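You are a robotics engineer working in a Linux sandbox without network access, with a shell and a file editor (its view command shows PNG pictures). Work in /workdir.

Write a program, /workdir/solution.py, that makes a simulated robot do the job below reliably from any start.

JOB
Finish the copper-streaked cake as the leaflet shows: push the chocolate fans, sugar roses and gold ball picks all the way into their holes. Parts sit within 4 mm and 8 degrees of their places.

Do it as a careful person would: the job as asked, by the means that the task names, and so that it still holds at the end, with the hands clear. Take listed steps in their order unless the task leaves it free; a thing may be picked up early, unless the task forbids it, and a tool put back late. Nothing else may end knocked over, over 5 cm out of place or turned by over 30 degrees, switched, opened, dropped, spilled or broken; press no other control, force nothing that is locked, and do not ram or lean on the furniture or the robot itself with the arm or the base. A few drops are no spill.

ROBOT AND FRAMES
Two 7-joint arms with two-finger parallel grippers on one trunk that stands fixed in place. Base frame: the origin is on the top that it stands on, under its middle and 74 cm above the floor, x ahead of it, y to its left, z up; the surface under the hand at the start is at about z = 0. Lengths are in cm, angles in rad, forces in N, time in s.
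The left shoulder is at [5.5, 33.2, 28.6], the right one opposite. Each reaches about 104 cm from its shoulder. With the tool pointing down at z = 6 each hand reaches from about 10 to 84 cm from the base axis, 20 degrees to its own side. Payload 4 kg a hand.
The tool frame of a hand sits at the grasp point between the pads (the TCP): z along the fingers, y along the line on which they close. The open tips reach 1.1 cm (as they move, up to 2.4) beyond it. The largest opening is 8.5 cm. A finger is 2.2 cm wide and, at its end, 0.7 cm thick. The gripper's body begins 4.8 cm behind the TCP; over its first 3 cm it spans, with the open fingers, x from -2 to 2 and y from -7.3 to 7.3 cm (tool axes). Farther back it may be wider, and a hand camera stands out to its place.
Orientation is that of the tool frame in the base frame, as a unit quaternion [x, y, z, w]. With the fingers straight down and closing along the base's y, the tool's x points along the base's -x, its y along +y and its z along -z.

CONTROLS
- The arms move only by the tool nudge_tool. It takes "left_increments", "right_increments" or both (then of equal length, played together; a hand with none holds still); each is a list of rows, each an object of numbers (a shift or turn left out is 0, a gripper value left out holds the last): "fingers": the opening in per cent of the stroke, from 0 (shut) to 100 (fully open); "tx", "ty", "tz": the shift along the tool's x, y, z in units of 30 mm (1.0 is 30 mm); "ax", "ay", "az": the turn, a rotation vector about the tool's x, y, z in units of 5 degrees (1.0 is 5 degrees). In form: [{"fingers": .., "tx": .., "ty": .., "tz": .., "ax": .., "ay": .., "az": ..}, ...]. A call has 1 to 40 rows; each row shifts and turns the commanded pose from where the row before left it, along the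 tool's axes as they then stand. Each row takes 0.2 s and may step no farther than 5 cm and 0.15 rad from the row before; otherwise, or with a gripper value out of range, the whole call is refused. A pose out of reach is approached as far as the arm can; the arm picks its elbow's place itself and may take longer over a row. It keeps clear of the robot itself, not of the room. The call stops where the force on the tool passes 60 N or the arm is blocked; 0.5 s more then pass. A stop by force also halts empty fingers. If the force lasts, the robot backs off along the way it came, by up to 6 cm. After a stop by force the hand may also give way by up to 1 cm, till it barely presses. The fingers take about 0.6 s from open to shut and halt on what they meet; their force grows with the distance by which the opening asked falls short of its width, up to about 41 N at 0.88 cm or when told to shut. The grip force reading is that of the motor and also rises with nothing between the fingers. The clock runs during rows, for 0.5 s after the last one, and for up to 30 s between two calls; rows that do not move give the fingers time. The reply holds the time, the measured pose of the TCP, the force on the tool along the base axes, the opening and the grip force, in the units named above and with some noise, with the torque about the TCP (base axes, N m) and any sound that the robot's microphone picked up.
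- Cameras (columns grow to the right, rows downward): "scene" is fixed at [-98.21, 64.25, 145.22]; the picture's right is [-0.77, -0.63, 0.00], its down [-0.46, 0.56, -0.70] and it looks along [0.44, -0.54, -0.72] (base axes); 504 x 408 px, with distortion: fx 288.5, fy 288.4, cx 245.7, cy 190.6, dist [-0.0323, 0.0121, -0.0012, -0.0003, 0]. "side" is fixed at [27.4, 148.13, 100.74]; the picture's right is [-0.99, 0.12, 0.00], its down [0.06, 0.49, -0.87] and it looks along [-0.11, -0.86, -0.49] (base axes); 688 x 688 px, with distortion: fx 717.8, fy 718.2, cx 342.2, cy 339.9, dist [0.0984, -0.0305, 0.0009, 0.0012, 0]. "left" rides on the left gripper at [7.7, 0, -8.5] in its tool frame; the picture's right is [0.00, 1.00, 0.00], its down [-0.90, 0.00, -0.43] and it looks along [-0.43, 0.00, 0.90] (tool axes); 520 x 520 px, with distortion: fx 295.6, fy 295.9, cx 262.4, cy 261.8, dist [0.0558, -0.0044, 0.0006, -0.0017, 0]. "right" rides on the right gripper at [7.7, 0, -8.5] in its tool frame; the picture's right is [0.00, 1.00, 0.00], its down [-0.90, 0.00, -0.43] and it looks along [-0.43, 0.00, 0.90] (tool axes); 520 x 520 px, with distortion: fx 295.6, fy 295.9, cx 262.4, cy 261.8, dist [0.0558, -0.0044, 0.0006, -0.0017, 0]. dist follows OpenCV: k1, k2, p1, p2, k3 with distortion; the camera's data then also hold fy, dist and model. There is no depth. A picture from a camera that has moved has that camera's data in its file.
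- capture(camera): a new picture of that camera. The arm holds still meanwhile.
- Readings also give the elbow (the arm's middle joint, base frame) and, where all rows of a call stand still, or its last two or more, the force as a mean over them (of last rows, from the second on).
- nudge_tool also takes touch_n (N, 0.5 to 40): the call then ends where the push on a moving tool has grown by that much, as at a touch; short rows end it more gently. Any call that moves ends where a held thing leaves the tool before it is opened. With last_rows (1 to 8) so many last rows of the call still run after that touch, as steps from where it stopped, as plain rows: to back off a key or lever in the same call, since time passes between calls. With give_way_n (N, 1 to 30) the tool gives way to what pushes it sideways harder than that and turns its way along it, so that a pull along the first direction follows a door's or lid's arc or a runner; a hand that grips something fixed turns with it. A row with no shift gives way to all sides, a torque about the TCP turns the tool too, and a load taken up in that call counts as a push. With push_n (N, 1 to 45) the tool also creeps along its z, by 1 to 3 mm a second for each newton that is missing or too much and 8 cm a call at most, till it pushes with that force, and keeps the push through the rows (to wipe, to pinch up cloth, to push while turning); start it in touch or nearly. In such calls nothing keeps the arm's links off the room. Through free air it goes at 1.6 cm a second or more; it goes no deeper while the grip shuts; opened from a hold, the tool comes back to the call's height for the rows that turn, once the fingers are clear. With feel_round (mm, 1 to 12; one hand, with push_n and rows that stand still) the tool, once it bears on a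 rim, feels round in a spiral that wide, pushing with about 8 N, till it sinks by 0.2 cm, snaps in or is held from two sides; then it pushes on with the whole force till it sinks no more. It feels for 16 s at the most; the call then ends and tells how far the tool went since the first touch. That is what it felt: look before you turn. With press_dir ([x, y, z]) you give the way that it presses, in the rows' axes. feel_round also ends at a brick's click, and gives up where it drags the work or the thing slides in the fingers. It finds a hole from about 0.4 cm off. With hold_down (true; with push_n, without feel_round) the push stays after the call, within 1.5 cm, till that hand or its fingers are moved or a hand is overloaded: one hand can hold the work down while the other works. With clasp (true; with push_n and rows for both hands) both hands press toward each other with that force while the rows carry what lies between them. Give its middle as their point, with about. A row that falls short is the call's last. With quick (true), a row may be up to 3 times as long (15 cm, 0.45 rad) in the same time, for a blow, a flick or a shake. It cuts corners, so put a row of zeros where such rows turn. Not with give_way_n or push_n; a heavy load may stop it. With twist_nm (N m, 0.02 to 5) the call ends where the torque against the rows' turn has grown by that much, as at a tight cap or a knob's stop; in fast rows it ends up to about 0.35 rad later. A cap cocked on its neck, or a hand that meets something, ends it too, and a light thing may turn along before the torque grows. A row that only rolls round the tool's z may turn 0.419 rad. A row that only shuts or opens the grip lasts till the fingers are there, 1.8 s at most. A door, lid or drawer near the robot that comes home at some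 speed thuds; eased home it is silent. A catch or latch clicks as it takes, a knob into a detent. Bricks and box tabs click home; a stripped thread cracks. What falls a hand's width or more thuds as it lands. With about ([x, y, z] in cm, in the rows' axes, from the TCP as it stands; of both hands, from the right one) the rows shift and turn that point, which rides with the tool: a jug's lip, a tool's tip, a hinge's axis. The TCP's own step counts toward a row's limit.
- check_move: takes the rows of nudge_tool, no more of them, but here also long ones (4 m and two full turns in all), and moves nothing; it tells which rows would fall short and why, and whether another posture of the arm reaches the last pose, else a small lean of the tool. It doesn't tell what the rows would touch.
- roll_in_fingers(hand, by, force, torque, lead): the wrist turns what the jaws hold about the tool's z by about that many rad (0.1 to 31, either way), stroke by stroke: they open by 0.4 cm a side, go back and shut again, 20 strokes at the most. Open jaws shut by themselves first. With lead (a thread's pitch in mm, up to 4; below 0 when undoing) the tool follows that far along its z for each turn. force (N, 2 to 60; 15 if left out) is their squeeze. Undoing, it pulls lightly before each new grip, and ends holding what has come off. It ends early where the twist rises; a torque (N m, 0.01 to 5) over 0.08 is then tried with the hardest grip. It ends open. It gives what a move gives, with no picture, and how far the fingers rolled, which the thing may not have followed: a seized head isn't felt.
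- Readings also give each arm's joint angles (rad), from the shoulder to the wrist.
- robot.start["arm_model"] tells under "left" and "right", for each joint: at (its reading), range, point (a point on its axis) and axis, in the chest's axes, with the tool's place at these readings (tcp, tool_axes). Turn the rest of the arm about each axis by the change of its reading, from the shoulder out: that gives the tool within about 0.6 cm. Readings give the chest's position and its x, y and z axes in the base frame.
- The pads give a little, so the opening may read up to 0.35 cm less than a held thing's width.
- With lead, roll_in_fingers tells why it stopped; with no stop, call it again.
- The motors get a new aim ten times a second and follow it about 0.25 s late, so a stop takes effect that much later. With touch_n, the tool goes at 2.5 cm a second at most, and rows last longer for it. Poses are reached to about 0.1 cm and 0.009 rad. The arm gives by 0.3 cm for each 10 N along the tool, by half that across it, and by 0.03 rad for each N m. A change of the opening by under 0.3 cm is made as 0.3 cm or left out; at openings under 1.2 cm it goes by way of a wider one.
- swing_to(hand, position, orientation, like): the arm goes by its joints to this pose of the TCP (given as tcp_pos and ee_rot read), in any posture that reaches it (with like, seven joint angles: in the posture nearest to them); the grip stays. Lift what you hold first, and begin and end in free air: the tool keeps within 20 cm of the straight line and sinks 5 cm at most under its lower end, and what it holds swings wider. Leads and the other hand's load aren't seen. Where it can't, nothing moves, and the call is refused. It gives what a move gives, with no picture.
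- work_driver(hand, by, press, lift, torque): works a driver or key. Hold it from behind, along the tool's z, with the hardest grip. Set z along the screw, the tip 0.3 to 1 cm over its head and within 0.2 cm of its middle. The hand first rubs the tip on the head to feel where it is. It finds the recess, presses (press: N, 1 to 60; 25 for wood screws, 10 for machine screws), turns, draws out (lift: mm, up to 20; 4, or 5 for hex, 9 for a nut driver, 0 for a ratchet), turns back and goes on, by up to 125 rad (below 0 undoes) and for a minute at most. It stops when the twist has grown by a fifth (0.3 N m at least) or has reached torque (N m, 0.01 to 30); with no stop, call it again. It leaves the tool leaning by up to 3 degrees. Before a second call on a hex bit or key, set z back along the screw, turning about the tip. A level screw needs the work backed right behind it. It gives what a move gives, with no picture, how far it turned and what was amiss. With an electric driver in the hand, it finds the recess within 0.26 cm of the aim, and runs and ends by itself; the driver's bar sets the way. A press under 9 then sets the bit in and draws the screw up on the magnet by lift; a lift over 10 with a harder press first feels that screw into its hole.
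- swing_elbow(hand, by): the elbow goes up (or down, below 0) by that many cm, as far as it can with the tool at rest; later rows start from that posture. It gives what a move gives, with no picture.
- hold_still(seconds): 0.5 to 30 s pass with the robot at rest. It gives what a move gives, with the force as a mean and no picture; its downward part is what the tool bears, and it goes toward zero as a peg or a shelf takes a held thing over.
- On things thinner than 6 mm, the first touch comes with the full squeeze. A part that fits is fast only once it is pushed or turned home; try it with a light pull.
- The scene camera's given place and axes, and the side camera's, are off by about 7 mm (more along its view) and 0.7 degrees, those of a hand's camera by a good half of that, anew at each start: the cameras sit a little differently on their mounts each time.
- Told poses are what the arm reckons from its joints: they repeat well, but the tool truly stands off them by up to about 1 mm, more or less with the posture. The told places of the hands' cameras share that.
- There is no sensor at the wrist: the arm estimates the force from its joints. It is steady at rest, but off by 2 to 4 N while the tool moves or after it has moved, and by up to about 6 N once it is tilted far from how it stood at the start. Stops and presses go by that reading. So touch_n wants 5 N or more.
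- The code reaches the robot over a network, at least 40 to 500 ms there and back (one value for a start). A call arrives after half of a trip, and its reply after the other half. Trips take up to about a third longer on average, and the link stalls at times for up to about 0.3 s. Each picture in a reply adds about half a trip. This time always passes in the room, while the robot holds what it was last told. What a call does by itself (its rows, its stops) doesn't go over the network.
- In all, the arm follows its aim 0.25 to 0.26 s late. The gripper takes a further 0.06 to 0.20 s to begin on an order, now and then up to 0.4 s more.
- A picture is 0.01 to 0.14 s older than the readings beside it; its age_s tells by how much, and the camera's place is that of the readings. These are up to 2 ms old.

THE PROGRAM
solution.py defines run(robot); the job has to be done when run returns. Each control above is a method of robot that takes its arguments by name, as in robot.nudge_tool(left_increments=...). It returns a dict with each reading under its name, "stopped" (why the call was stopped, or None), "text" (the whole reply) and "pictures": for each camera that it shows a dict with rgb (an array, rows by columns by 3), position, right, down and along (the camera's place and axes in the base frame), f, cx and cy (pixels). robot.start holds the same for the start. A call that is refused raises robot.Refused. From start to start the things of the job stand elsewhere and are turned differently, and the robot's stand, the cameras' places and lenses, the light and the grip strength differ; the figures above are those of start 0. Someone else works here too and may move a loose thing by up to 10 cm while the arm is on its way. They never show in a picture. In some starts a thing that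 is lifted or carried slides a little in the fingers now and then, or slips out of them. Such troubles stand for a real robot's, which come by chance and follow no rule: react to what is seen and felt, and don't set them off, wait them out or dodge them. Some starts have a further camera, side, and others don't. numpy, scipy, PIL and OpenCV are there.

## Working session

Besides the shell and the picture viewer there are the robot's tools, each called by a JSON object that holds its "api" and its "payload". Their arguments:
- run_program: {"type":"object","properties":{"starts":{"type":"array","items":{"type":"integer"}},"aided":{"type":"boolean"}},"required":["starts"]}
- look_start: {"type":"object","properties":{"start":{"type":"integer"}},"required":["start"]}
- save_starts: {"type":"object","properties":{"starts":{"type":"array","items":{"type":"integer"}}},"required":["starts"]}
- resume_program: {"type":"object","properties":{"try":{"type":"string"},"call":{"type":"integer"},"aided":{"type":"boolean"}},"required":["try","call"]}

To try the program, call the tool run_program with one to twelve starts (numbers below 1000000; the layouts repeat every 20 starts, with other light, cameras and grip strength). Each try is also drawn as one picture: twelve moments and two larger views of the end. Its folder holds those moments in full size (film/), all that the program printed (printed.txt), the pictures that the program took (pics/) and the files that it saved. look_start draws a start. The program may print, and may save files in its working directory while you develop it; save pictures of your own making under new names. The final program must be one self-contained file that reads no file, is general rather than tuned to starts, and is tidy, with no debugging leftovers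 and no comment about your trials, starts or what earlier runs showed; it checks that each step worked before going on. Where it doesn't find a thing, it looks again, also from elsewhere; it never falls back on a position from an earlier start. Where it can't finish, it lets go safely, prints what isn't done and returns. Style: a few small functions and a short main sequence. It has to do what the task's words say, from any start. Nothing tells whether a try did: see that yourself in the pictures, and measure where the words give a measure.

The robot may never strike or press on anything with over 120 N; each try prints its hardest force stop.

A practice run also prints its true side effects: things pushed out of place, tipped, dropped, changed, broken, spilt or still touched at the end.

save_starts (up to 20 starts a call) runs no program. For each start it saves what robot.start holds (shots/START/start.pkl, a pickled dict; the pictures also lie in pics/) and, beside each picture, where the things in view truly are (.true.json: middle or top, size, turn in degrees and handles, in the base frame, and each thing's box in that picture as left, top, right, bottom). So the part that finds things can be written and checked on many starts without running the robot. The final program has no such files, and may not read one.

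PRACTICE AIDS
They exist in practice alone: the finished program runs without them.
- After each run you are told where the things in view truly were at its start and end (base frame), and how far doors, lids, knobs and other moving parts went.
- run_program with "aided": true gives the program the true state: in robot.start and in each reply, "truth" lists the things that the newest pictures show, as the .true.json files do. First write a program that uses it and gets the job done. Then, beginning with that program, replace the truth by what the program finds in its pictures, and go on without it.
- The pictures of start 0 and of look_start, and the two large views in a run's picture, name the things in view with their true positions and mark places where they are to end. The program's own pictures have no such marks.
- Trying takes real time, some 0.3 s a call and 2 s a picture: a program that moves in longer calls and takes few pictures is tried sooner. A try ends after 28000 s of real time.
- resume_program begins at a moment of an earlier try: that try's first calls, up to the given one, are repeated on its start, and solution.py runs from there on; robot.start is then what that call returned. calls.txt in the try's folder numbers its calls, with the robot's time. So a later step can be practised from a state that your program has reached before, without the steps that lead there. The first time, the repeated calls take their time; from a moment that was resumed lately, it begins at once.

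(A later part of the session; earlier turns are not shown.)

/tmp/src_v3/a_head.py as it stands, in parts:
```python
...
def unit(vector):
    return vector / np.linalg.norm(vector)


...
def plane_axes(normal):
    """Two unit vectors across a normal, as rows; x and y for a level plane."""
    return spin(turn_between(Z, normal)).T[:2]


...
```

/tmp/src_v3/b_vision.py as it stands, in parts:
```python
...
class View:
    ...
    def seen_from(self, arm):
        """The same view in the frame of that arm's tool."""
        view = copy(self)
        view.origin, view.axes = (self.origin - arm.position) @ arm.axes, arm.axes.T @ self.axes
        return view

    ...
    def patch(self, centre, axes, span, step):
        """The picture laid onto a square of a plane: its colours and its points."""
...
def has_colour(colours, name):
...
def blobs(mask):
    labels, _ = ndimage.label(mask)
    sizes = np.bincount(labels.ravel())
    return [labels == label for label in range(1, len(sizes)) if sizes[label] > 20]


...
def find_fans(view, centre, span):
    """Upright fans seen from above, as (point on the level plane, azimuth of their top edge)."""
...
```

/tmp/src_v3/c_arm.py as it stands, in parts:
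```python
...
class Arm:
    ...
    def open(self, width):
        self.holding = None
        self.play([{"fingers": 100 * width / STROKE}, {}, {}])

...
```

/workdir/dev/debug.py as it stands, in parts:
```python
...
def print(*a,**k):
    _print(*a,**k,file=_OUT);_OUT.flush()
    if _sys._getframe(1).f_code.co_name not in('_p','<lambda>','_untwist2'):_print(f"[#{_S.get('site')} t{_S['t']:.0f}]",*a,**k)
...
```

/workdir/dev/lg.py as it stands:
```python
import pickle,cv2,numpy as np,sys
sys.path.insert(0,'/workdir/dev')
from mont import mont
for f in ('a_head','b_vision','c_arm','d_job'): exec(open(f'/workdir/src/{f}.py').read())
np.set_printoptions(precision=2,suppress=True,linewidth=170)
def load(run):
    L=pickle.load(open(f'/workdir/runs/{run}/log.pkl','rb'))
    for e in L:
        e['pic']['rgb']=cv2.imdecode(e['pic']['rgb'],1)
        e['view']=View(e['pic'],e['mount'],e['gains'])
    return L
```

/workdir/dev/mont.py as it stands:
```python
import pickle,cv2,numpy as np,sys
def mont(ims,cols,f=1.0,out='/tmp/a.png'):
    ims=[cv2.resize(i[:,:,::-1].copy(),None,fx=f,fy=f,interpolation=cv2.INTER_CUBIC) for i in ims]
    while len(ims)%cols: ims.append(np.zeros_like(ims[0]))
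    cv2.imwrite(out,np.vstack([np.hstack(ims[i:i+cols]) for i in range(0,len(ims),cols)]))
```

{"api": "run_program", "payload": {"starts": [206,207,208,209,210,211,212,213,214,215,216,217], "aided": false}}

```text
start 206: the program ran to its end; ended at 865 s after 494 calls; force stops 0; side effects: none; picture: runs/022_start206/film.png
truly, at the start (base frame, cm): copper-streaked cake middle [29.2, 30.0, 10.4], turned -90.0 degrees; copper chocolate fan middle [24.1, 7.0, 5.3], turned -90.0 degrees; copper chocolate fan middle [24.1, -2.0, 5.3], turned -90.0 degrees; large gold ball pick middle [23.9, 65.1, 4.3], turned -90.0 degrees; large gold ball pick middle [24.0, 58.1, 4.3], turned -90.0 degrees; white sugar rose middle [18.4, 9.5, 3.9], turned -90.0 degrees; pink sugar rose middle [18.6, 2.6, 3.9], turned -90.0 degrees; pink sugar rose middle [18.6, -4.4, 3.9], turned -90.0 degrees; small gold ball pick middle [23.9, 51.0, 3.7], turned -90.0 degrees; small gold ball pick middle [18.5, 49.1, 3.7], turned -90.0 degrees; small gold ball pick middle [18.5, 54.9, 3.7], turned -90.0 degrees; small gold ball pick middle [18.5, 60.7, 3.7], turned -90.0 degrees; small gold ball pick middle [18.5, 66.5, 3.7], turned -90.0 degrees; cake topper leaflet middle [60.1, -7.7, 13.3], turned -89.0 degrees; low turntable platter middle [29.2, 30.0, 3.7], turned to -0.0 degrees (shut 0.0, open 360.0); cake topper board middle [31.7, 30.0, 1.7], turned -90.0 degrees
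truly, at the end (base frame, cm): copper-streaked cake middle [29.2, 30.0, 10.4], turned -89.0 degrees; copper chocolate fan middle [35.0, 26.8, 17.8], turned -117.0 degrees; copper chocolate fan middle [34.9, 33.4, 17.8], turned -61.0 degrees; large gold ball pick middle [30.2, 36.8, 16.8], turned -89.0 degrees; large gold ball pick middle [30.5, 27.7, 16.8], turned -89.0 degrees; white sugar rose middle [30.2, 32.3, 16.4], turned -89.0 degrees; pink sugar rose middle [30.0, 23.1, 16.4], turned -89.0 degrees; pink sugar rose middle [25.3, 35.7, 16.4], turned -83.0 degrees; small gold ball pick middle [21.7, 32.4, 16.2], turned -90.0 degrees; small gold ball pick middle [20.2, 25.7, 12.2], turned -63.0 degrees; small gold ball pick middle [19.9, 33.5, 9.8], turned -108.0 degrees; small gold ball pick middle [25.3, 24.5, 16.2], turned -90.0 degrees; small gold ball pick middle [25.4, 30.7, 16.2], turned -89.0 degrees; low turntable platter middle [29.2, 30.0, 3.7], turned to 1.2 degrees (shut 0.0, open 360.0); cake topper board middle [31.7, 30.0, 1.7], turned -90.0 degrees; cake topper leaflet middle [60.1, -7.7, 13.3], turned -89.0 degrees
truly, parts that move: low turntable platter turns from 0 (shut) to 360 (open) degrees: -0 at the start, -77.2 to 2.5 on the way, 1.2 at the end

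start 207: the program ran to its end; ended at 964 s after 529 calls; force stops 0; side effects: none; picture: runs/022_start207/film.png
truly, at the start (base frame, cm): copper-streaked cake middle [29.2, 30.0, 10.4], turned -90.0 degrees; copper chocolate fan middle [24.1, 7.0, 5.3], turned -90.0 degrees; copper chocolate fan middle [24.1, -2.0, 5.3], turned -90.0 degrees; large gold ball pick middle [23.9, 65.1, 4.3], turned -90.0 degrees; large gold ball pick middle [24.0, 58.1, 4.3], turned -90.0 degrees; white sugar rose middle [18.4, 9.5, 3.9], turned -90.0 degrees; pink sugar rose middle [18.6, 2.6, 3.9], turned -90.0 degrees; small gold ball pick middle [23.9, 51.0, 3.7], turned -90.0 degrees; small gold ball pick middle [18.5, 49.1, 3.7], turned -90.0 degrees; small gold ball pick middle [18.5, 54.9, 3.7], turned -90.0 degrees; small gold ball pick middle [18.5, 60.7, 3.7], turned -90.0 degrees; small gold ball pick middle [18.5, 66.5, 3.7], turned -90.0 degrees; cake topper leaflet middle [60.0, -5.0, 13.3], turned -90.0 degrees; low turntable platter middle [29.2, 30.0, 3.7], turned to -0.0 degrees (shut 0.0, open 360.0); low turntable middle [29.2, 30.0, 2.1], turned -90.0 degrees; cake topper board middle [31.7, 30.0, 1.7], turned -90.0 degrees
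truly, at the end (base frame, cm): copper-streaked cake middle [29.2, 30.0, 10.4], turned -89.0 degrees; copper chocolate fan middle [35.0, 26.8, 17.8], turned -117.0 degrees; copper chocolate fan middle [34.9, 33.4, 17.8], turned -61.0 degrees; large gold ball pick middle [30.2, 36.8, 16.8], turned -88.0 degrees; large gold ball pick middle [30.5, 27.8, 16.8], turned -88.0 degrees; white sugar rose middle [30.1, 32.3, 16.4], turned -80.0 degrees; pink sugar rose middle [29.9, 23.1, 16.4], turned -85.0 degrees; pink sugar rose middle [25.3, 35.7, 16.4], turned -85.0 degrees; small gold ball pick middle [21.7, 32.4, 16.2], turned -87.0 degrees; small gold ball pick middle [20.2, 25.8, 12.2], turned -64.0 degrees; small gold ball pick middle [19.9, 33.5, 9.8], turned -108.0 degrees; small gold ball pick middle [25.3, 24.5, 16.2], turned -87.0 degrees; small gold ball pick middle [25.3, 30.7, 16.2], turned -86.0 degrees; low turntable platter middle [29.2, 30.0, 3.7], turned to 1.2 degrees (shut 0.0, open 360.0); low turntable middle [29.2, 30.0, 2.1], turned -90.0 degrees; cake topper board middle [31.7, 30.0, 1.7], turned -90.0 degrees
truly, parts that move: low turntable platter turns from 0 (shut) to 360 (open) degrees: -0 at the start, -77.4 to 1.2 on the way, 1.2 at the end
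[#0 t80] chocolate fan: the chocolate fan is not where it was
[#0 t101] chocolate fan: the chocolate fan is not where it was
[#0 t124] chocolate fan: the chocolate fan is not where it was
[#0 t176] chocolate fan: the part has slid in the fingers; trying again

start 208: the program ran to its end; ended at 714 s after 527 calls; force stops 0; side effects: none; picture: runs/022_start208/film.png
truly, at the start (base frame, cm): copper-streaked cake middle [29.2, 30.0, 10.4], turned -90.0 degrees; copper chocolate fan middle [24.1, 7.0, 5.3], turned -90.0 degrees; copper chocolate fan middle [24.1, -2.0, 5.3], turned -90.0 degrees; large gold ball pick middle [23.9, 65.1, 4.3], turned -90.0 degrees; large gold ball pick middle [24.0, 58.1, 4.3], turned -90.0 degrees; white sugar rose middle [18.4, 9.5, 3.9], turned -90.0 degrees; pink sugar rose middle [18.6, 2.6, 3.9], turned -90.0 degrees; pink sugar rose middle [18.6, -4.4, 3.9], turned -90.0 degrees; small gold ball pick middle [23.9, 51.0, 3.7], turned -90.0 degrees; small gold ball pick middle [18.5, 49.1, 3.7], turned -90.0 degrees; small gold ball pick middle [18.5, 54.9, 3.7], turned -90.0 degrees; small gold ball pick middle [18.5, 60.7, 3.7], turned -90.0 degrees; small gold ball pick middle [18.5, 66.5, 3.7], turned -90.0 degrees; cake topper leaflet middle [60.7, -1.2, 13.3], turned -91.0 degrees; low turntable platter middle [29.2, 30.0, 3.7], turned to -0.0 degrees (shut 0.0, open 360.0); cake topper board middle [31.7, 30.0, 1.7], turned -90.0 degrees
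truly, at the end (base frame, cm): copper-streaked cake middle [29.2, 30.0, 10.4], turned -89.0 degrees; copper chocolate fan middle [35.0, 26.8, 17.8], turned -117.0 degrees; copper chocolate fan middle [34.9, 33.4, 17.8], turned -62.0 degrees; large gold ball pick middle [30.3, 36.9, 16.8], turned -93.0 degrees; large gold ball pick middle [30.4, 27.8, 16.8], turned -98.0 degrees; white sugar rose middle [30.2, 32.4, 16.4], turned -98.0 degrees; pink sugar rose middle [29.9, 23.2, 16.4], turned -97.0 degrees; pink sugar rose middle [25.2, 35.8, 16.4], turned -81.0 degrees; small gold ball pick middle [21.8, 32.5, 16.2], turned -104.0 degrees; small gold ball pick middle [20.1, 25.8, 12.2], turned -63.0 degrees; small gold ball pick middle [19.8, 33.7, 9.8], turned -111.0 degrees; small gold ball pick middle [25.3, 24.6, 16.2], turned -96.0 degrees; small gold ball pick middle [25.4, 30.8, 16.2], turned -99.0 degrees; low turntable platter middle [29.2, 30.0, 3.7], turned to 0.9 degrees (shut 0.0, open 360.0); cake topper board middle [31.7, 30.0, 1.7], turned -90.0 degrees; cake topper leaflet middle [60.7, -1.2, 13.3], turned -91.0 degrees
truly, parts that move: low turntable platter turns from 0 (shut) to 360 (open) degrees: -0 at the start, -77.7 to 8.4 on the way, 0.9 at the end
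[#7 t389] small ball pick: the stem meets resistance; trying again
[#9 t496] small ball pick: the part has slid in the fingers; trying again

start 209: the program ran to its end; ended at 673 s after 507 calls; force stops 0; side effects: none; picture: runs/022_start209/film.png
truly, at the start (base frame, cm): copper-streaked cake middle [29.2, 30.0, 10.4], turned -90.0 degrees; copper chocolate fan middle [24.1, 7.0, 5.3], turned -90.0 degrees; copper chocolate fan middle [24.1, -2.0, 5.3], turned -90.0 degrees; large gold ball pick middle [23.9, 65.1, 4.3], turned -90.0 degrees; large gold ball pick middle [24.0, 58.1, 4.3], turned -90.0 degrees; white sugar rose middle [18.4, 9.5, 3.9], turned -90.0 degrees; pink sugar rose middle [18.6, 2.6, 3.9], turned -90.0 degrees; pink sugar rose middle [18.6, -4.4, 3.9], turned -90.0 degrees; small gold ball pick middle [23.9, 51.0, 3.7], turned -90.0 degrees; small gold ball pick middle [18.5, 49.1, 3.7], turned -90.0 degrees; small gold ball pick middle [18.5, 54.9, 3.7], turned -90.0 degrees; small gold ball pick middle [18.5, 60.7, 3.7], turned -90.0 degrees; small gold ball pick middle [18.5, 66.5, 3.7], turned -90.0 degrees; cake topper leaflet middle [60.0, -5.5, 13.3], turned -89.0 degrees; low turntable platter middle [29.2, 30.0, 3.7], turned to -0.0 degrees (shut 0.0, open 360.0); cake topper board middle [31.7, 30.0, 1.7], turned -90.0 degrees
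truly, at the end (base frame, cm): copper-streaked cake middle [29.2, 30.0, 10.4], turned -89.0 degrees; copper chocolate fan middle [35.0, 26.8, 17.8], turned -117.0 degrees; copper chocolate fan middle [34.9, 33.4, 17.8], turned -62.0 degrees; large gold ball pick middle [30.2, 36.9, 16.8], turned -91.0 degrees; large gold ball pick middle [30.4, 27.8, 16.8], turned -90.0 degrees; white sugar rose middle [30.1, 32.4, 16.4], turned -93.0 degrees; pink sugar rose middle [29.9, 23.2, 16.4], turned -81.0 degrees; pink sugar rose middle [25.3, 35.7, 16.4], turned -90.0 degrees; small gold ball pick middle [21.7, 32.5, 16.2], turned -93.0 degrees; small gold ball pick middle [20.1, 25.8, 12.2], turned -66.0 degrees; small gold ball pick middle [25.3, 24.5, 16.2], turned -91.0 degrees; small gold ball pick middle [25.3, 30.8, 16.2], turned -94.0 degrees; low turntable platter middle [29.2, 30.0, 3.7], turned to 0.9 degrees (shut 0.0, open 360.0); cake topper board middle [31.7, 30.0, 1.7], turned -90.0 degrees; cake topper leaflet middle [60.0, -5.5, 13.3], turned -89.0 degrees
truly, parts that move: low turntable platter turns from 0 (shut) to 360 (open) degrees: -0 at the start, -77.2 to 5.6 on the way, 0.9 at the end
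[#9 t454] small ball pick: the stem meets resistance; trying again

start 210: the program ran to its end; ended at 660 s after 509 calls; force stops 0; side effects: none; picture: runs/022_start210/film.png
truly, at the start (base frame, cm): copper-streaked cake middle [29.2, 30.0, 10.4], turned -90.0 degrees; copper chocolate fan middle [24.1, 7.0, 5.3], turned -90.0 degrees; copper chocolate fan middle [24.1, -2.0, 5.3], turned -90.0 degrees; large gold ball pick middle [23.9, 65.1, 4.3], turned -90.0 degrees; large gold ball pick middle [24.0, 58.1, 4.3], turned -90.0 degrees; white sugar rose middle [18.4, 9.5, 3.9], turned -90.0 degrees; pink sugar rose middle [18.6, 2.6, 3.9], turned -90.0 degrees; pink sugar rose middle [18.6, -4.4, 3.9], turned -90.0 degrees; small gold ball pick middle [23.9, 51.0, 3.7], turned -90.0 degrees; small gold ball pick middle [18.5, 49.1, 3.7], turned -90.0 degrees; small gold ball pick middle [18.5, 54.9, 3.7], turned -90.0 degrees; small gold ball pick middle [18.5, 60.7, 3.7], turned -90.0 degrees; small gold ball pick middle [18.5, 66.5, 3.7], turned -90.0 degrees; cake topper leaflet middle [60.6, -1.4, 13.3], turned -88.0 degrees; low turntable platter middle [29.2, 30.0, 3.7], turned to -0.0 degrees (shut 0.0, open 360.0); low turntable middle [29.2, 30.0, 2.1], turned -90.0 degrees
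truly, at the end (base frame, cm): copper-streaked cake middle [29.3, 30.0, 10.4], turned -89.0 degrees; copper chocolate fan middle [35.1, 26.8, 17.8], turned -118.0 degrees; copper chocolate fan middle [35.1, 33.4, 17.8], turned -61.0 degrees; large gold ball pick middle [30.4, 36.8, 16.8], turned -88.0 degrees; large gold ball pick middle [30.4, 27.7, 16.8], turned -90.0 degrees; white sugar rose middle [30.2, 32.3, 16.4], turned -88.0 degrees; pink sugar rose middle [30.0, 23.1, 16.4], turned -85.0 degrees; pink sugar rose middle [25.3, 35.8, 16.4], turned -85.0 degrees; small gold ball pick middle [21.8, 32.5, 16.2], turned -87.0 degrees; small gold ball pick middle [20.3, 25.8, 12.2], turned -63.0 degrees; small gold ball pick middle [20.0, 33.6, 9.8], turned -111.0 degrees; small gold ball pick middle [25.4, 24.5, 16.2], turned -88.0 degrees; small gold ball pick middle [25.5, 30.8, 16.2], turned -85.0 degrees; low turntable platter middle [29.2, 30.0, 3.7], turned to 0.8 degrees (shut 0.0, open 360.0); low turntable middle [29.2, 30.0, 2.1], turned -90.0 degrees; cake topper board middle [31.7, 30.0, 1.7], turned -90.0 degrees
truly, parts that move: low turntable platter turns from 0 (shut) to 360 (open) degrees: -0 at the start, -79.1 to 0.8 on the way, 0.8 at the end
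[#4 t252] white rose: the stem meets resistance; trying again

start 211: the program ran to its end; ended at 795 s after 510 calls; force stops 0; side effects: none; picture: runs/022_start211/film.png
truly, at the start (base frame, cm): copper-streaked cake middle [29.2, 30.0, 10.4], turned -90.0 degrees; copper chocolate fan middle [24.1, 7.0, 5.3], turned -90.0 degrees; copper chocolate fan middle [24.1, -2.0, 5.3], turned -90.0 degrees; large gold ball pick middle [23.9, 65.1, 4.3], turned -90.0 degrees; large gold ball pick middle [24.0, 58.1, 4.3], turned -90.0 degrees; white sugar rose middle [18.4, 9.5, 3.9], turned -90.0 degrees; pink sugar rose middle [18.6, 2.6, 3.9], turned -90.0 degrees; pink sugar rose middle [18.6, -4.4, 3.9], turned -90.0 degrees; small gold ball pick middle [23.9, 51.0, 3.7], turned -90.0 degrees; small gold ball pick middle [18.5, 49.1, 3.7], turned -90.0 degrees; small gold ball pick middle [18.5, 54.9, 3.7], turned -90.0 degrees; small gold ball pick middle [18.5, 60.7, 3.7], turned -90.0 degrees; small gold ball pick middle [18.5, 66.5, 3.7], turned -90.0 degrees; cake topper leaflet middle [59.8, -3.8, 13.3], turned -90.0 degrees; low turntable platter middle [29.2, 30.0, 3.7], turned to -0.0 degrees (shut 0.0, open 360.0); cake topper board middle [31.7, 30.0, 1.7], turned -90.0 degrees
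truly, at the end (base frame, cm): copper-streaked cake middle [29.2, 30.0, 10.4], turned -89.0 degrees; copper chocolate fan middle [35.1, 26.8, 17.8], turned -117.0 degrees; copper chocolate fan middle [34.9, 33.4, 17.8], turned -61.0 degrees; large gold ball pick middle [30.2, 36.9, 16.8], turned -90.0 degrees; large gold ball pick middle [30.5, 27.8, 16.8], turned -91.0 degrees; white sugar rose middle [30.1, 32.3, 16.4], turned -92.0 degrees; pink sugar rose middle [30.0, 23.1, 16.4], turned -91.0 degrees; pink sugar rose middle [25.3, 35.8, 16.4], turned -78.0 degrees; small gold ball pick middle [21.7, 32.5, 16.2], turned -97.0 degrees; small gold ball pick middle [20.2, 25.8, 12.2], turned -64.0 degrees; small gold ball pick middle [20.0, 33.5, 9.8], turned -111.0 degrees; small gold ball pick middle [25.4, 24.5, 16.2], turned -90.0 degrees; small gold ball pick middle [25.4, 30.7, 16.2], turned -96.0 degrees; low turntable platter middle [29.2, 30.0, 3.7], turned to 1.2 degrees (shut 0.0, open 360.0); cake topper board middle [31.7, 30.0, 1.7], turned -90.0 degrees; cake topper leaflet middle [59.8, -3.8, 13.3], turned -90.0 degrees
truly, parts that move: low turntable platter turns from 0 (shut) to 360 (open) degrees: -0 at the start, -76.9 to 5.4 on the way, 1.2 at the end
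[#3 t253] large ball pick: the stem meets resistance; trying again

start 212: the program ran to its end; ended at 839 s after 528 calls; force stops 0; side effects: none; picture: runs/022_start212/film.png
truly, at the start (base frame, cm): copper-streaked cake middle [29.2, 30.0, 10.4], turned -90.0 degrees; copper chocolate fan middle [24.1, 7.0, 5.3], turned -90.0 degrees; copper chocolate fan middle [24.1, -2.0, 5.3], turned -90.0 degrees; large gold ball pick middle [23.9, 65.1, 4.3], turned -90.0 degrees; large gold ball pick middle [24.0, 58.1, 4.3], turned -90.0 degrees; white sugar rose middle [18.4, 9.5, 3.9], turned -90.0 degrees; pink sugar rose middle [18.6, 2.6, 3.9], turned -90.0 degrees; pink sugar rose middle [18.6, -4.4, 3.9], turned -90.0 degrees; small gold ball pick middle [23.9, 51.0, 3.7], turned -90.0 degrees; small gold ball pick middle [18.5, 49.1, 3.7], turned -90.0 degrees; small gold ball pick middle [18.5, 54.9, 3.7], turned -90.0 degrees; small gold ball pick middle [18.5, 60.7, 3.7], turned -90.0 degrees; small gold ball pick middle [18.5, 66.5, 3.7], turned -90.0 degrees; cake topper leaflet middle [60.5, -5.5, 13.3], turned -92.0 degrees; low turntable platter middle [29.2, 30.0, 3.7], turned to -0.0 degrees (shut 0.0, open 360.0); cake topper board middle [31.7, 30.0, 1.7], turned -90.0 degrees
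truly, at the end (base frame, cm): copper-streaked cake middle [29.2, 30.0, 10.4], turned -89.0 degrees; copper chocolate fan middle [35.0, 26.8, 17.8], turned -117.0 degrees; copper chocolate fan middle [34.9, 33.4, 17.8], turned -61.0 degrees; large gold ball pick middle [30.3, 36.8, 16.8], turned -90.0 degrees; large gold ball pick middle [30.4, 27.8, 16.8], turned -92.0 degrees; white sugar rose middle [30.2, 32.3, 16.4], turned -77.0 degrees; pink sugar rose middle [29.9, 23.1, 16.4], turned -90.0 degrees; pink sugar rose middle [25.3, 35.8, 16.4], turned -92.0 degrees; small gold ball pick middle [21.8, 32.5, 16.2], turned -89.0 degrees; small gold ball pick middle [20.2, 25.8, 12.2], turned -63.0 degrees; small gold ball pick middle [20.0, 33.6, 9.8], turned -111.0 degrees; small gold ball pick middle [25.3, 24.5, 16.2], turned -90.0 degrees; small gold ball pick middle [25.4, 30.7, 16.2], turned -89.0 degrees; low turntable platter middle [29.2, 30.0, 3.7], turned to 0.8 degrees (shut 0.0, open 360.0); cake topper board middle [31.7, 30.0, 1.7], turned -90.0 degrees; cake topper leaflet middle [60.5, -5.5, 13.3], turned -92.0 degrees
truly, parts that move: low turntable platter turns from 0 (shut) to 360 (open) degrees: -0 at the start, -77.6 to 2.1 on the way, 0.8 at the end
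[#2 t212] large ball pick: the part has slid in the fingers; trying again
[#2 t237] large ball pick: the part has slid in the fingers; trying again

start 213: the program ran to its end; ended at 709 s after 542 calls; force stops 0; side effects: none; picture: runs/022_start213/film.png
truly, at the start (base frame, cm): copper-streaked cake middle [29.2, 30.0, 10.4], turned -90.0 degrees; copper chocolate fan middle [24.1, 7.0, 5.3], turned -90.0 degrees; copper chocolate fan middle [24.1, -2.0, 5.3], turned -90.0 degrees; large gold ball pick middle [23.9, 65.1, 4.3], turned -90.0 degrees; large gold ball pick middle [24.0, 58.1, 4.3], turned -90.0 degrees; white sugar rose middle [18.4, 9.5, 3.9], turned -90.0 degrees; pink sugar rose middle [18.6, 2.6, 3.9], turned -90.0 degrees; pink sugar rose middle [18.6, -4.4, 3.9], turned -90.0 degrees; small gold ball pick middle [23.9, 51.0, 3.7], turned -90.0 degrees; small gold ball pick middle [18.5, 49.1, 3.7], turned -90.0 degrees; small gold ball pick middle [18.5, 54.9, 3.7], turned -90.0 degrees; small gold ball pick middle [18.5, 60.7, 3.7], turned -90.0 degrees; small gold ball pick middle [18.5, 66.5, 3.7], turned -90.0 degrees; cake topper leaflet middle [60.8, -1.6, 13.3], turned -90.0 degrees; low turntable platter middle [29.2, 30.0, 3.7], turned to -0.0 degrees (shut 0.0, open 360.0); low turntable middle [29.2, 30.0, 2.1], turned -90.0 degrees
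truly, at the end (base frame, cm): copper-streaked cake middle [29.3, 30.0, 10.4], turned -89.0 degrees; copper chocolate fan middle [35.1, 26.7, 17.8], turned -117.0 degrees; copper chocolate fan middle [35.0, 33.4, 17.8], turned -61.0 degrees; large gold ball pick middle [30.4, 36.8, 16.8], turned -89.0 degrees; large gold ball pick middle [30.4, 27.7, 16.8], turned -91.0 degrees; white sugar rose middle [30.2, 32.3, 16.4], turned -92.0 degrees; pink sugar rose middle [30.0, 23.1, 16.4], turned -82.0 degrees; pink sugar rose middle [25.4, 35.8, 16.4], turned -83.0 degrees; small gold ball pick middle [21.8, 32.5, 16.2], turned -95.0 degrees; small gold ball pick middle [20.2, 25.8, 12.2], turned -64.0 degrees; small gold ball pick middle [20.0, 33.6, 9.8], turned -109.0 degrees; small gold ball pick middle [25.3, 24.6, 16.2], turned -90.0 degrees; small gold ball pick middle [25.4, 30.8, 16.2], turned -94.0 degrees; low turntable platter middle [29.2, 30.0, 3.7], turned to 0.7 degrees (shut 0.0, open 360.0); low turntable middle [29.2, 30.0, 2.1], turned -90.0 degrees; cake topper board middle [31.7, 30.0, 1.7], turned -90.0 degrees
truly, parts that move: low turntable platter turns from 0 (shut) to 360 (open) degrees: -0 at the start, -77.5 to 4.2 on the way, 0.7 at the end
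[#6 t323] pink rose: the part has slid in the fingers; trying again
[#6 t339] pink rose: the stem meets resistance; trying again
[#10 t556] small ball pick: the stem meets resistance; trying again

start 214: the program ran to its end; ended at 781 s after 571 calls; force stops 0; side effects: none; picture: runs/022_start214/film.png
truly, at the start (base frame, cm): copper-streaked cake middle [29.2, 30.0, 10.4], turned -90.0 degrees; copper chocolate fan middle [24.1, 7.0, 5.3], turned -90.0 degrees; copper chocolate fan middle [24.1, -2.0, 5.3], turned -90.0 degrees; large gold ball pick middle [23.9, 65.1, 4.3], turned -90.0 degrees; large gold ball pick middle [24.0, 58.1, 4.3], turned -90.0 degrees; white sugar rose middle [18.4, 9.5, 3.9], turned -90.0 degrees; pink sugar rose middle [18.6, 2.6, 3.9], turned -90.0 degrees; pink sugar rose middle [18.6, -4.4, 3.9], turned -90.0 degrees; small gold ball pick middle [23.9, 51.0, 3.7], turned -90.0 degrees; small gold ball pick middle [18.5, 49.1, 3.7], turned -90.0 degrees; small gold ball pick middle [18.5, 54.9, 3.7], turned -90.0 degrees; small gold ball pick middle [18.5, 60.7, 3.7], turned -90.0 degrees; small gold ball pick middle [18.5, 66.5, 3.7], turned -90.0 degrees; cake topper leaflet middle [60.1, -6.6, 13.3], turned -88.0 degrees; low turntable platter middle [29.2, 30.0, 3.7], turned to -0.0 degrees (shut 0.0, open 360.0); cake topper board middle [31.7, 30.0, 1.7], turned -90.0 degrees
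truly, at the end (base frame, cm): copper-streaked cake middle [29.3, 30.1, 10.4], turned -90.0 degrees; copper chocolate fan middle [35.0, 26.7, 17.8], turned 61.0 degrees; copper chocolate fan middle [35.1, 33.3, 17.8], turned -62.0 degrees; large gold ball pick middle [30.5, 36.9, 16.8], turned -91.0 degrees; large gold ball pick middle [30.5, 27.8, 16.8], turned -91.0 degrees; white sugar rose middle [30.3, 32.3, 16.4], turned -91.0 degrees; pink sugar rose middle [29.8, 23.2, 16.4], turned -91.0 degrees; pink sugar rose middle [25.5, 35.8, 16.4], turned -89.0 degrees; small gold ball pick middle [21.9, 32.7, 16.2], turned -92.0 degrees; small gold ball pick middle [20.2, 26.0, 12.2], turned -64.0 degrees; small gold ball pick middle [20.0, 33.8, 9.8], turned -112.0 degrees; small gold ball pick middle [25.3, 24.7, 16.2], turned -90.0 degrees; small gold ball pick middle [25.5, 30.9, 16.2], turned -90.0 degrees; low turntable platter middle [29.2, 30.0, 3.7], turned to -0.1 degrees (shut 0.0, open 360.0); cake topper board middle [31.7, 30.0, 1.7], turned -90.0 degrees; cake topper leaflet middle [60.1, -6.6, 13.3], turned -88.0 degrees
truly, parts that move: low turntable platter turns from 0 (shut) to 360 (open) degrees: -0 at the start, -78 to 3.4 on the way, -0.1 at the end
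[#1 t120] chocolate fan: the camera does not make out the stem; trying again
[#1 t122] chocolate fan: the camera does not make out the stem; trying again
[#1 t125] chocolate fan: the camera does not make out the stem; trying again
[#1 t128] chocolate fan: the camera does not make out the stem; trying again
[#1 t130] chocolate fan: the camera does not make out the stem; trying again
[#1 t133] chocolate fan: the camera does not make out the stem; trying again
[#1 t136] chocolate fan: the camera does not make out the stem; trying again
[#1 t138] chocolate fan: the camera does not make out the stem; trying again
[#1 t141] chocolate fan: the camera does not make out the stem; trying again
[#1 t143] chocolate fan: the camera does not make out the stem; trying again
[#1 t149] chocolate fan: a pose is out of reach
[#1 t205] chocolate fan: the part has slid in the fingers; trying again
[#1 t223] chocolate fan: the part has slid in the fingers; trying again
[#3 t328] large ball pick: the part has slid in the fingers; trying again

start 215: the program ran to its end; ended at 674 s after 494 calls; force stops 0; side effects: none; picture: runs/022_start215/film.png
truly, at the start (base frame, cm): copper-streaked cake middle [29.2, 30.0, 10.4], turned -90.0 degrees; copper chocolate fan middle [24.1, 7.0, 5.3], turned -90.0 degrees; copper chocolate fan middle [24.1, -2.0, 5.3], turned -90.0 degrees; large gold ball pick middle [23.9, 65.1, 4.3], turned -90.0 degrees; large gold ball pick middle [24.0, 58.1, 4.3], turned -90.0 degrees; white sugar rose middle [18.4, 9.5, 3.9], turned -90.0 degrees; pink sugar rose middle [18.6, 2.6, 3.9], turned -90.0 degrees; pink sugar rose middle [18.6, -4.4, 3.9], turned -90.0 degrees; small gold ball pick middle [23.9, 51.0, 3.7], turned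 -90.0 degrees; small gold ball pick middle [18.5, 49.1, 3.7], turned -90.0 degrees; small gold ball pick middle [18.5, 54.9, 3.7], turned -90.0 degrees; small gold ball pick middle [18.5, 60.7, 3.7], turned -90.0 degrees; small gold ball pick middle [18.5, 66.5, 3.7], turned -90.0 degrees; cake topper leaflet middle [60.6, -5.1, 13.3], turned -91.0 degrees; low turntable platter middle [29.2, 30.0, 3.7], turned to -0.0 degrees (shut 0.0, open 360.0); cake topper board middle [31.7, 30.0, 1.7], turned -90.0 degrees
truly, at the end (base frame, cm): copper-streaked cake middle [29.2, 30.0, 10.4], turned -90.0 degrees; copper chocolate fan middle [35.0, 26.7, 17.8], turned -118.0 degrees; copper chocolate fan middle [35.0, 33.3, 17.8], turned -61.0 degrees; large gold ball pick middle [30.4, 36.8, 16.8], turned -90.0 degrees; large gold ball pick middle [30.5, 27.6, 16.8], turned -90.0 degrees; white sugar rose middle [30.2, 32.3, 16.4], turned -87.0 degrees; pink sugar rose middle [29.9, 23.1, 16.4], turned -86.0 degrees; pink sugar rose middle [25.4, 35.7, 16.4], turned -90.0 degrees; small gold ball pick middle [21.8, 32.5, 16.2], turned -88.0 degrees; small gold ball pick middle [20.2, 25.9, 12.2], turned -63.0 degrees; small gold ball pick middle [20.0, 33.6, 9.8], turned -110.0 degrees; small gold ball pick middle [25.3, 24.5, 16.2], turned -88.0 degrees; small gold ball pick middle [25.4, 30.7, 16.2], turned -88.0 degrees; low turntable platter middle [29.2, 30.0, 3.7], turned to 0.2 degrees (shut 0.0, open 360.0); cake topper board middle [31.7, 30.0, 1.7], turned -90.0 degrees; cake topper leaflet middle [60.6, -5.1, 13.3], turned -91.0 degrees
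truly, parts that move: low turntable platter turns from 0 (shut) to 360 (open) degrees: -0 at the start, -78.9 to 0.5 on the way, 0.2 at the end

start 216: the program ran to its end; ended at 745 s after 496 calls; force stops 0; side effects: none; picture: runs/022_start216/film.png
truly, at the start (base frame, cm): copper-streaked cake middle [29.2, 30.0, 10.4], turned -90.0 degrees; copper chocolate fan middle [24.1, 7.0, 5.3], turned -90.0 degrees; copper chocolate fan middle [24.1, -2.0, 5.3], turned -90.0 degrees; large gold ball pick middle [23.9, 65.1, 4.3], turned -90.0 degrees; large gold ball pick middle [24.0, 58.1, 4.3], turned -90.0 degrees; white sugar rose middle [18.4, 9.5, 3.9], turned -90.0 degrees; pink sugar rose middle [18.6, 2.6, 3.9], turned -90.0 degrees; pink sugar rose middle [18.6, -4.4, 3.9], turned -90.0 degrees; small gold ball pick middle [23.9, 51.0, 3.7], turned -90.0 degrees; small gold ball pick middle [18.5, 49.1, 3.7], turned -90.0 degrees; small gold ball pick middle [18.5, 54.9, 3.7], turned -90.0 degrees; small gold ball pick middle [18.5, 60.7, 3.7], turned -90.0 degrees; small gold ball pick middle [18.5, 66.5, 3.7], turned -90.0 degrees; cake topper leaflet middle [61.2, -4.7, 13.3], turned -90.0 degrees; low turntable platter middle [29.2, 30.0, 3.7], turned to -0.0 degrees (shut 0.0, open 360.0); cake topper board middle [31.7, 30.0, 1.7], turned -90.0 degrees
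truly, at the end (base frame, cm): copper-streaked cake middle [29.2, 30.0, 10.4], turned -90.0 degrees; copper chocolate fan middle [35.0, 26.7, 17.8], turned -117.0 degrees; copper chocolate fan middle [34.9, 33.3, 17.8], turned -62.0 degrees; large gold ball pick middle [30.3, 36.9, 16.8], turned -92.0 degrees; large gold ball pick middle [30.4, 27.8, 16.8], turned -91.0 degrees; white sugar rose middle [30.2, 32.3, 16.4], turned -93.0 degrees; pink sugar rose middle [29.9, 23.1, 16.4], turned -93.0 degrees; pink sugar rose middle [25.3, 35.8, 16.4], turned -92.0 degrees; small gold ball pick middle [21.7, 32.5, 16.2], turned -94.0 degrees; small gold ball pick middle [20.2, 25.9, 12.2], turned -64.0 degrees; small gold ball pick middle [20.0, 33.6, 9.8], turned -110.0 degrees; small gold ball pick middle [25.3, 24.6, 16.2], turned -92.0 degrees; small gold ball pick middle [25.4, 30.8, 16.2], turned -91.0 degrees; low turntable platter middle [29.2, 30.0, 3.7], turned to 0.4 degrees (shut 0.0, open 360.0); cake topper board middle [31.7, 30.0, 1.7], turned -90.0 degrees; cake topper leaflet middle [61.2, -4.7, 13.3], turned -90.0 degrees
truly, parts that move: low turntable platter turns from 0 (shut) to 360 (open) degrees: -0 at the start, -77.9 to 4.7 on the way, 0.4 at the end

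start 217: the program ran to its end; ended at 748 s after 503 calls; force stops 0; side effects: none; picture: runs/022_start217/film.png
truly, at the start (base frame, cm): copper-streaked cake middle [29.2, 30.0, 10.4], turned -90.0 degrees; copper chocolate fan middle [24.1, 7.0, 5.3], turned -90.0 degrees; copper chocolate fan middle [24.1, -2.0, 5.3], turned -90.0 degrees; large gold ball pick middle [23.9, 65.1, 4.3], turned -90.0 degrees; large gold ball pick middle [24.0, 58.1, 4.3], turned -90.0 degrees; white sugar rose middle [18.4, 9.5, 3.9], turned -90.0 degrees; pink sugar rose middle [18.6, 2.6, 3.9], turned -90.0 degrees; pink sugar rose middle [18.6, -4.4, 3.9], turned -90.0 degrees; small gold ball pick middle [23.9, 51.0, 3.7], turned -90.0 degrees; small gold ball pick middle [18.5, 49.1, 3.7], turned -90.0 degrees; small gold ball pick middle [18.5, 54.9, 3.7], turned -90.0 degrees; small gold ball pick middle [18.5, 60.7, 3.7], turned -90.0 degrees; small gold ball pick middle [18.5, 66.5, 3.7], turned -90.0 degrees; cake topper leaflet middle [60.1, -6.4, 13.3], turned -91.0 degrees; low turntable platter middle [29.2, 30.0, 3.7], turned to -0.0 degrees (shut 0.0, open 360.0); cake topper board middle [31.7, 30.0, 1.7], turned -90.0 degrees
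truly, at the end (base frame, cm): copper-streaked cake middle [29.2, 30.0, 10.4], turned -90.0 degrees; copper chocolate fan middle [34.9, 26.7, 17.8], turned -118.0 degrees; copper chocolate fan middle [34.9, 33.3, 17.8], turned -62.0 degrees; large gold ball pick middle [30.4, 36.7, 16.8], turned -89.0 degrees; large gold ball pick middle [30.4, 27.7, 16.8], turned -91.0 degrees; white sugar rose middle [30.2, 32.2, 16.4], turned -88.0 degrees; pink sugar rose middle [29.8, 23.0, 16.4], turned -86.0 degrees; pink sugar rose middle [25.4, 35.7, 16.4], turned -91.0 degrees; small gold ball pick middle [21.8, 32.5, 16.2], turned -90.0 degrees; small gold ball pick middle [20.1, 25.9, 12.2], turned -64.0 degrees; small gold ball pick middle [19.9, 33.7, 9.8], turned -112.0 degrees; small gold ball pick middle [25.2, 24.6, 16.2], turned -90.0 degrees; small gold ball pick middle [25.4, 30.8, 16.2], turned -88.0 degrees; low turntable platter middle [29.2, 30.0, 3.7], turned to 0.1 degrees (shut 0.0, open 360.0); cake topper board middle [31.7, 30.0, 1.7], turned -90.0 degrees; cake topper leaflet middle [60.1, -6.4, 13.3], turned -91.0 degrees
truly, parts that move: low turntable platter turns from 0 (shut) to 360 (open) degrees: -0 at the start, -77.4 to 1 on the way, 0.1 at the end
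[#1 t142] chocolate fan: the part has slid in the fingers; trying again
```

```bash
cd /workdir; grep -v ^stock runs/022_start214/trace.txt | sed -n 3,22p | cut -c1-260; grep ^stock runs/022_start214/trace.txt | cut -c1-300; echo; head -14 runs/022_start207/trace.txt | cut -c1-330; echo; grep -E '^#1[01]' runs/022_start209/trace.txt | sed 's/.*hole/hole/'
cat > /tmp/t.py <<'E'
exec(open('/workdir/dev/lg.py').read())
L=load('022_start214')
E=[e for e in L if e['site']==1 and e['t']<200]
print([(e['fn'],e['t']) for e in E])
E=[E[i] for i in (0,1,2)]+[e for e in E if e['t']>145][:7]
mont([cv2.resize(e['pic']['rgb'],None,fx=.6,fy=.6,interpolation=cv2.INTER_AREA) for e in E],5,1)
E
python /tmp/t.py
```

```text
cal [-0.15  0.47  0.23  0.46 -0.08  0.24] [29.33 30.06 16.47] -0.25 [1.01 1.   1.02]
#0 t56 | tip [ 0.15  0.06 -0.17] tilt [-0.1  0.4] N 27.1 hole [-0.01  0.05  0.  ] yaw -0.4 <0.3> <0.1> 2.2 2.8 2.4 <0.0> 1.4 2.7 2.5 4.2 4.3 <0.0> off 0.31 
#1 t100 chocolate fan: the camera does not make out the stem; trying again
chocolate fan: the camera does not make out the stem; trying again
chocolate fan: the camera does not make out the stem; trying again
chocolate fan: the camera does not make out the stem; trying again
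chocolate fan: the camera does not make out the stem; trying again
chocolate fan: the camera does not make out the stem; trying again
chocolate fan: the camera does not make out the stem; trying again
chocolate fan: the camera does not make out the stem; trying again
chocolate fan: the camera does not make out the stem; trying again
chocolate fan: the camera does not make out the stem; trying again
chocolate fan: a pose is out of reach
| tip [0.15 0.1  0.69] tilt [-0.  -0.1] N 26.7 hole [ 0.16  0.11 -0.  ] yaw -0.1 <5.7> chocolate fan: the part has slid in the fingers; trying again
| tip [0.17 0.07 0.93] tilt [-0.2 -0.2] N 27.3 hole [ 0.12  0.03 -0.  ] yaw -0.1 <7.1> chocolate fan: the part has slid in the fingers; trying again
| tip [0.18 0.04 1.4 ] tilt [-0.1 -0.2] N 27.1 hole [ 0.09 -0.01 -0.  ] yaw -0.0 <0.1> <0.0> 0.9 2.6 2.5 <0.0> 3.9 3.1 3.1 4.6 5.8 <0.0> off 0.28 
#2 t255 | tip [ 0.27  0.29 -0.16] tilt [-2.9  0.4] N 6.1 hole [ 0.04  0.02 -0.  ] yaw 0.4 <0.1> <0.1> <0.0> 0.7 2.6 1.7 <0.6> 2.9 1.6 2.2 1.0 1.6 <0.0> off 0.16 
#3 t296 | tip [-0.05  0.37 -0.18] tilt [-4.  -1.2] N 5.8 hole [ 0.08  0.03 -0.  ] yaw 0.6 <5.9> FOLLOW [ 0.    0.   -0.37] tilt [0. 0.] <0.0> <0.0> 2.7 4.0 2.8 <3.8> large ball pick: the part has slid in the fingers; trying again
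| tip [-0.09  0.06 -0.67] tilt [-0.9 -2.2] N 5.7 hole [ 0.1   0.04 -0.  ] yaw 0.3 <0.2> <0.2> <0.1> 0.9 0.2 1.2 <0.0> 1.9 1.7 1.1 0.5 3.8 <0.6> off 0.14 
#4 t356 | tip [-0.2   0.02 -0.12] tilt [0.7 1.7] N 11.4 hole [ 0.04 -0.01 -0.  ] yaw 0.9 <0.2> <0.0> 2.1 1.8 2.5 <0.1> 1.6 2.0 2.4 2.3 1.0 <0.0> off 0.20 
stock [('la', 24.2, 65.3), ('la', 24.2, 58.2), ('sm', 24.0, 51.0), ('sm', 18.6, 49.1), ('sm', 18.6, 66.7), ('sm', 18.5, 55.0), ('sm', 18.6, 60.8), ('pi', 19.1, 2.6), ('pi', 19.1, -4.3), ('ch', 24.2, -2.0), ('ch', 24.3, 7.0), ('wh', 19.0, 9.4)]
stock [('la', 24.2, 65.3), ('la', 24.2, 58.2), ('sm', 23.9, 51.0), ('sm', 18.6, 66.7), ('sm', 18.5, 49.2), ('sm', 18.5, 55.0), ('sm', 18.6, 60.9), ('pi', 19.1, 2.5), ('pi', 19.0, -4.4), ('wh', 18.9, 9.4)]
stock [('la', 24.2, 65.3), ('la', 24.2, 58.3), ('sm', 24.0, 51.1), ('pi', 19.0, 2.5), ('sm', 18.7, 66.7), ('sm', 18.6, 49.2), ('pi', 19.0, -4.4), ('sm', 18.6, 60.9), ('sm', 18.5, 55.0), ('ch', 39.8, 56.9), ('wh', 18.8, 9.5)]

cake [28.4  29.84 16.5 ] -0.3
station [-0.01 -0.06 -0.01] [1.06 1.   1.02]
cal [-0.12 -0.8   0.47 -0.51 -0.02  0.21] [29.15 29.98 16.46] -0.31 [0.97 1.   1.05]
stock [('la', 23.9, 65.1), ('la', 23.9, 58.1), ('sm', 23.6, 50.8), ('sm', 18.3, 66.5), ('sm', 18.2, 48.9), ('pi', 18.7, 2.5), ('sm', 18.3, 60.7), ('pi', 18.6, -4.4), ('sm', 18.1, 54.8), ('ch', 23.9, -2.1), ('ch', 24.0, 6.9), ('wh', 19.0, 9.1)]
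#0 t72 chocolate fan: the chocolate fan is not where it was
stock [('la', 23.9, 65.1), ('la', 24.0, 58.0), ('sm', 23.7, 50.8), ('sm', 18.3, 48.9), ('sm', 18.4, 66.5), ('pi', 18.7, 2.5), ('pi', 18.6, -4.4), ('sm', 18.3, 60.7), ('sm', 18.2, 54.8), ('ch', 23.9, -2.1), ('ch', 24.0, 6.9), ('wh', 18.6, 9.2)]
chocolate fan: the chocolate fan is not where it was
stock [('la', 23.9, 65.1), ('la', 23.9, 58.0), ('sm', 23.6, 50.8), ('sm', 18.4, 66.5), ('pi', 18.7, 2.5), ('sm', 18.2, 48.9), ('sm', 18.3, 60.7), ('pi', 18.6, -4.4), ('sm', 18.2, 54.8), ('ch', 23.8, -2.1), ('ch', 24.0, 7.0), ('wh', 18.6, 9.3)]
chocolate fan: the chocolate fan is not where it was
stock [('la', 23.9, 65.1), ('la', 23.9, 58.1), ('sm', 23.6, 50.8), ('sm', 18.2, 49.0), ('sm', 18.4, 66.5), ('pi', 18.7, 2.5), ('sm', 18.2, 54.8), ('sm', 18.3, 60.7), ('pi', 18.6, -4.4), ('ch', 23.9, -2.0), ('ch', 24.0, 7.0), ('wh', 18.4, 9.3)]
| tip [-0.1  -0.05 -0.13] tilt [ 0.4 -0.1] N 23.1 hole [ 0.01  0.03 -0.  ] yaw -0.3 <10.3> chocolate fan: the part has slid in the fingers; trying again
| tip [-0.1  -0.01  0.37] tilt [0.5 0.1] N 22.9 hole [-0.    0.02  0.  ] yaw -0.3 <0.2> <0.0> -0.3 0.9 1.0 <0.1> 0.4 0.4 1.2 0.2 1.1 <0.1> off 0.03 
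#1 t217 | tip [-0.01 -0.07 -0.08] tilt [ 0.5 -0.1] N 23.0 hole [ 0.03 -0.01 -0.  ] yaw -0.6 <0.3> <0.0> -0.5 -0.6 0.6 <0.1> -0.2 0.1 0.5 -0.4 2.7 <0.1> off 0.16 
#2 t276 | tip [ 0.29  0.04 -0.15] tilt [-0.6  0.5] N 4.6 hole [-0.    0.03 -0.  ] yaw -2.0 <0.2> <0.2> <0.0> 0.2 -0.2 0.8 <0.0> -0.1 0.1 1.5 0.7 0.4 <0.0> off 0.02 

hole [-0.03 -0.19  0.  ] yaw -77.4 <4.3> FOLLOW [-0.25 -0.24 -0.27] tilt [ 3.7 -4. ] <0.0> <0.1> -0.0 -1.3 0.5 <0.0> -0.4 -0.1 0.1 -0.3 2.7 <0.1> off 0.24 -1.0 -0.6 0.7 -1.0 -0.6 -0.5 -1.1 0.6 0.4 0.6 PUSH True off 0.21 
hole [ 0.1  -0.12  0.01] yaw -76.1 <3.8> FOLLOW [-0.19 -0.06 -0.2 ] tilt [ 1. -3.] <0.0> <0.0> 0.5 -0.3 1.8 <0.1> 1.0 1.3 0.3 0.8 0.6 <0.0> off 0.12 2.6 0.2 0.6 -0.1 1.7 1.5 0.3 0.7 1.1 1.7 PUSH True off 0.03 
[('pick', 105.5), ('sight', 119.7), ('sight', 122.3), ('sight', 125.1), ('sight', 127.8), ('sight', 130.3), ('sight', 132.8), ('sight', 135.5), ('sight', 138.2), ('sight', 140.7), ('sight', 143.3), ('scan', 157.8), ('scan', 160.8), ('scan', 163.5), ('scan', 168.6), ('scan', 171.3), ('scan', 174.1), ('pick', 183.1), ('sight', 194.7), ('measure', 198.0), ('sight', 198.0)]
```

View /tmp/a.png

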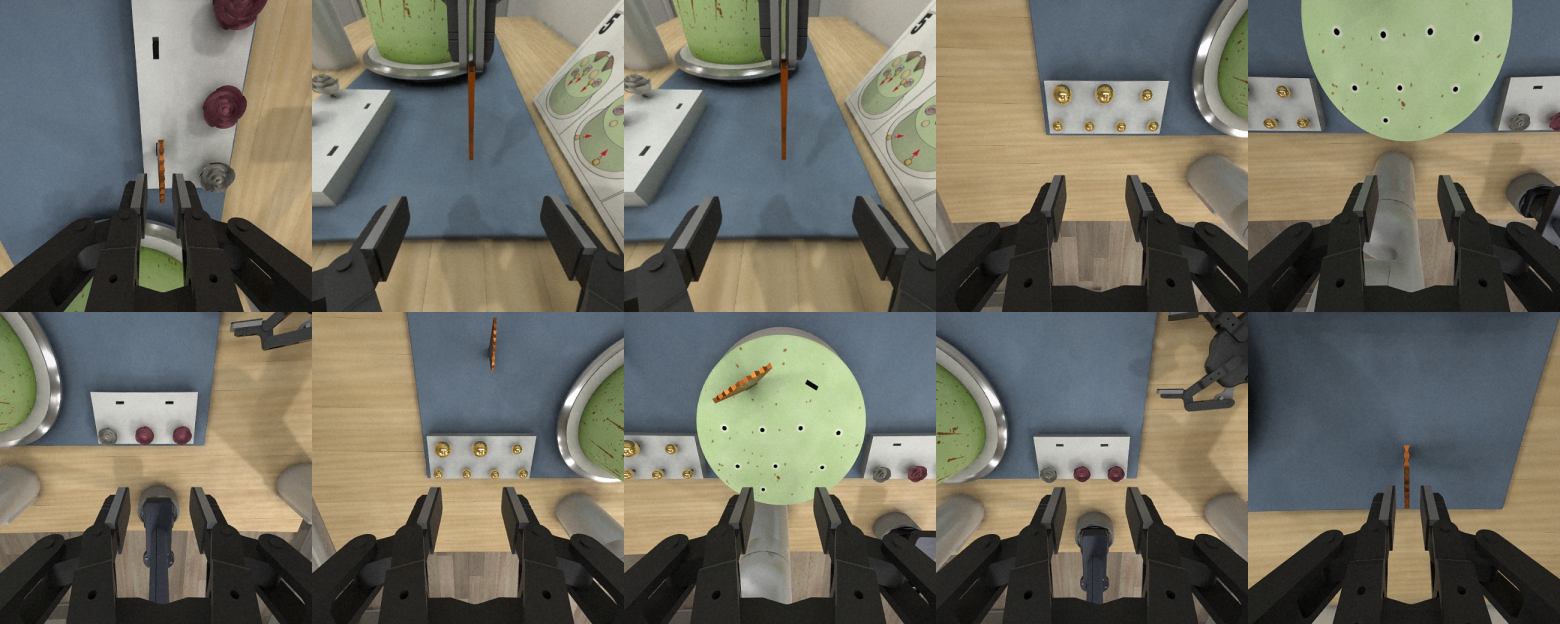

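```bash
cd /workdir; cat > /tmp/t.py <<'E'
exec(open('/workdir/dev/lg.py').read())
class A: pass
def tool(e):
    a=A();a.position=e['p'];a.axes=e['R'];return e['view'].seen_from(a)
L=load('022_start214')
e=[e for e in L if e['site']==1 and e['fn']=='sight'][0]
view=tool(e);guess=np.array([0,0,0.1+6.4]);way=Z;half_width=.2;span=2.6
step = 0.025
axes = np.array([unit(np.cross(way, guess - view.origin)), -way])
colours, points = view.patch(guess, axes, span, step)
ground = np.median(colours[:20], axis=(0, 1))
hue = ground - ground.mean()
pallor = 1 - cv2.GaussianBlur(colours @ hue, (0, 0), 1.5) / max(ground @ hue, 1)
band = np.s_[:, len(pallor) // 2 - 20:len(pallor) // 2 + 20]
shape = max(blobs(pallor > 0.5), key=lambda blob: blob[band].sum(), default=pallor > 0.5)
first = np.argmax(shape.any(axis=1))
widths = shape.sum(axis=1) * step / 2
print(first,widths[first:first+90:5],ground)
ims=[np.uint8(np.clip(colours,0,255)),np.uint8(np.dstack([np.clip(pallor*100,0,255)]*3))]
ims=[cv2.resize(i,(400,400)) for i in ims]
L=load('022_start207')
E=[e for e in L if e['site']==0 and e['fn']=='pick']
print([e['t'] for e in E])
for e in E[:1]+E[-1:]:
    c=np.array([23.9,-2.1,7.7+.6]);col,pts=e['view'].patch(c,plane_axes(Z),6,.06)
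    cp=has_colour(col,'copper')
    ims+=[cv2.resize(np.uint8(np.clip(col*1.5,0,255)),(400,400)),cv2.resize(np.uint8(np.dstack([cp*255]*3)),(400,400))]
    print(find_fans(e['view'],c,2))
    cl=pts[cp];print(len(cl)*.0036,cl.min(0),cl.max(0))
mont(ims,3,1)
E
python /tmp/t.py
```

```text
0 [0.28 0.29 0.29 0.29 0.29 0.29 0.28 0.29 0.29 0.28 0.28 0.28 0.28 0.28 0.28 0.28 0.28 0.28] [ 88.54 100.82 114.65]
[79.5, 101.3, 124.1, 146.0]
[]
2.0412 [23.84 -4.92  8.3 ] [24.2  3.9  8.3]
[(array([23.96, -2.01,  8.3 ]), np.float64(-89.97406630963707))]
2.1024 [23.78 -4.86  8.3 ] [24.2  3.9  8.3]
```

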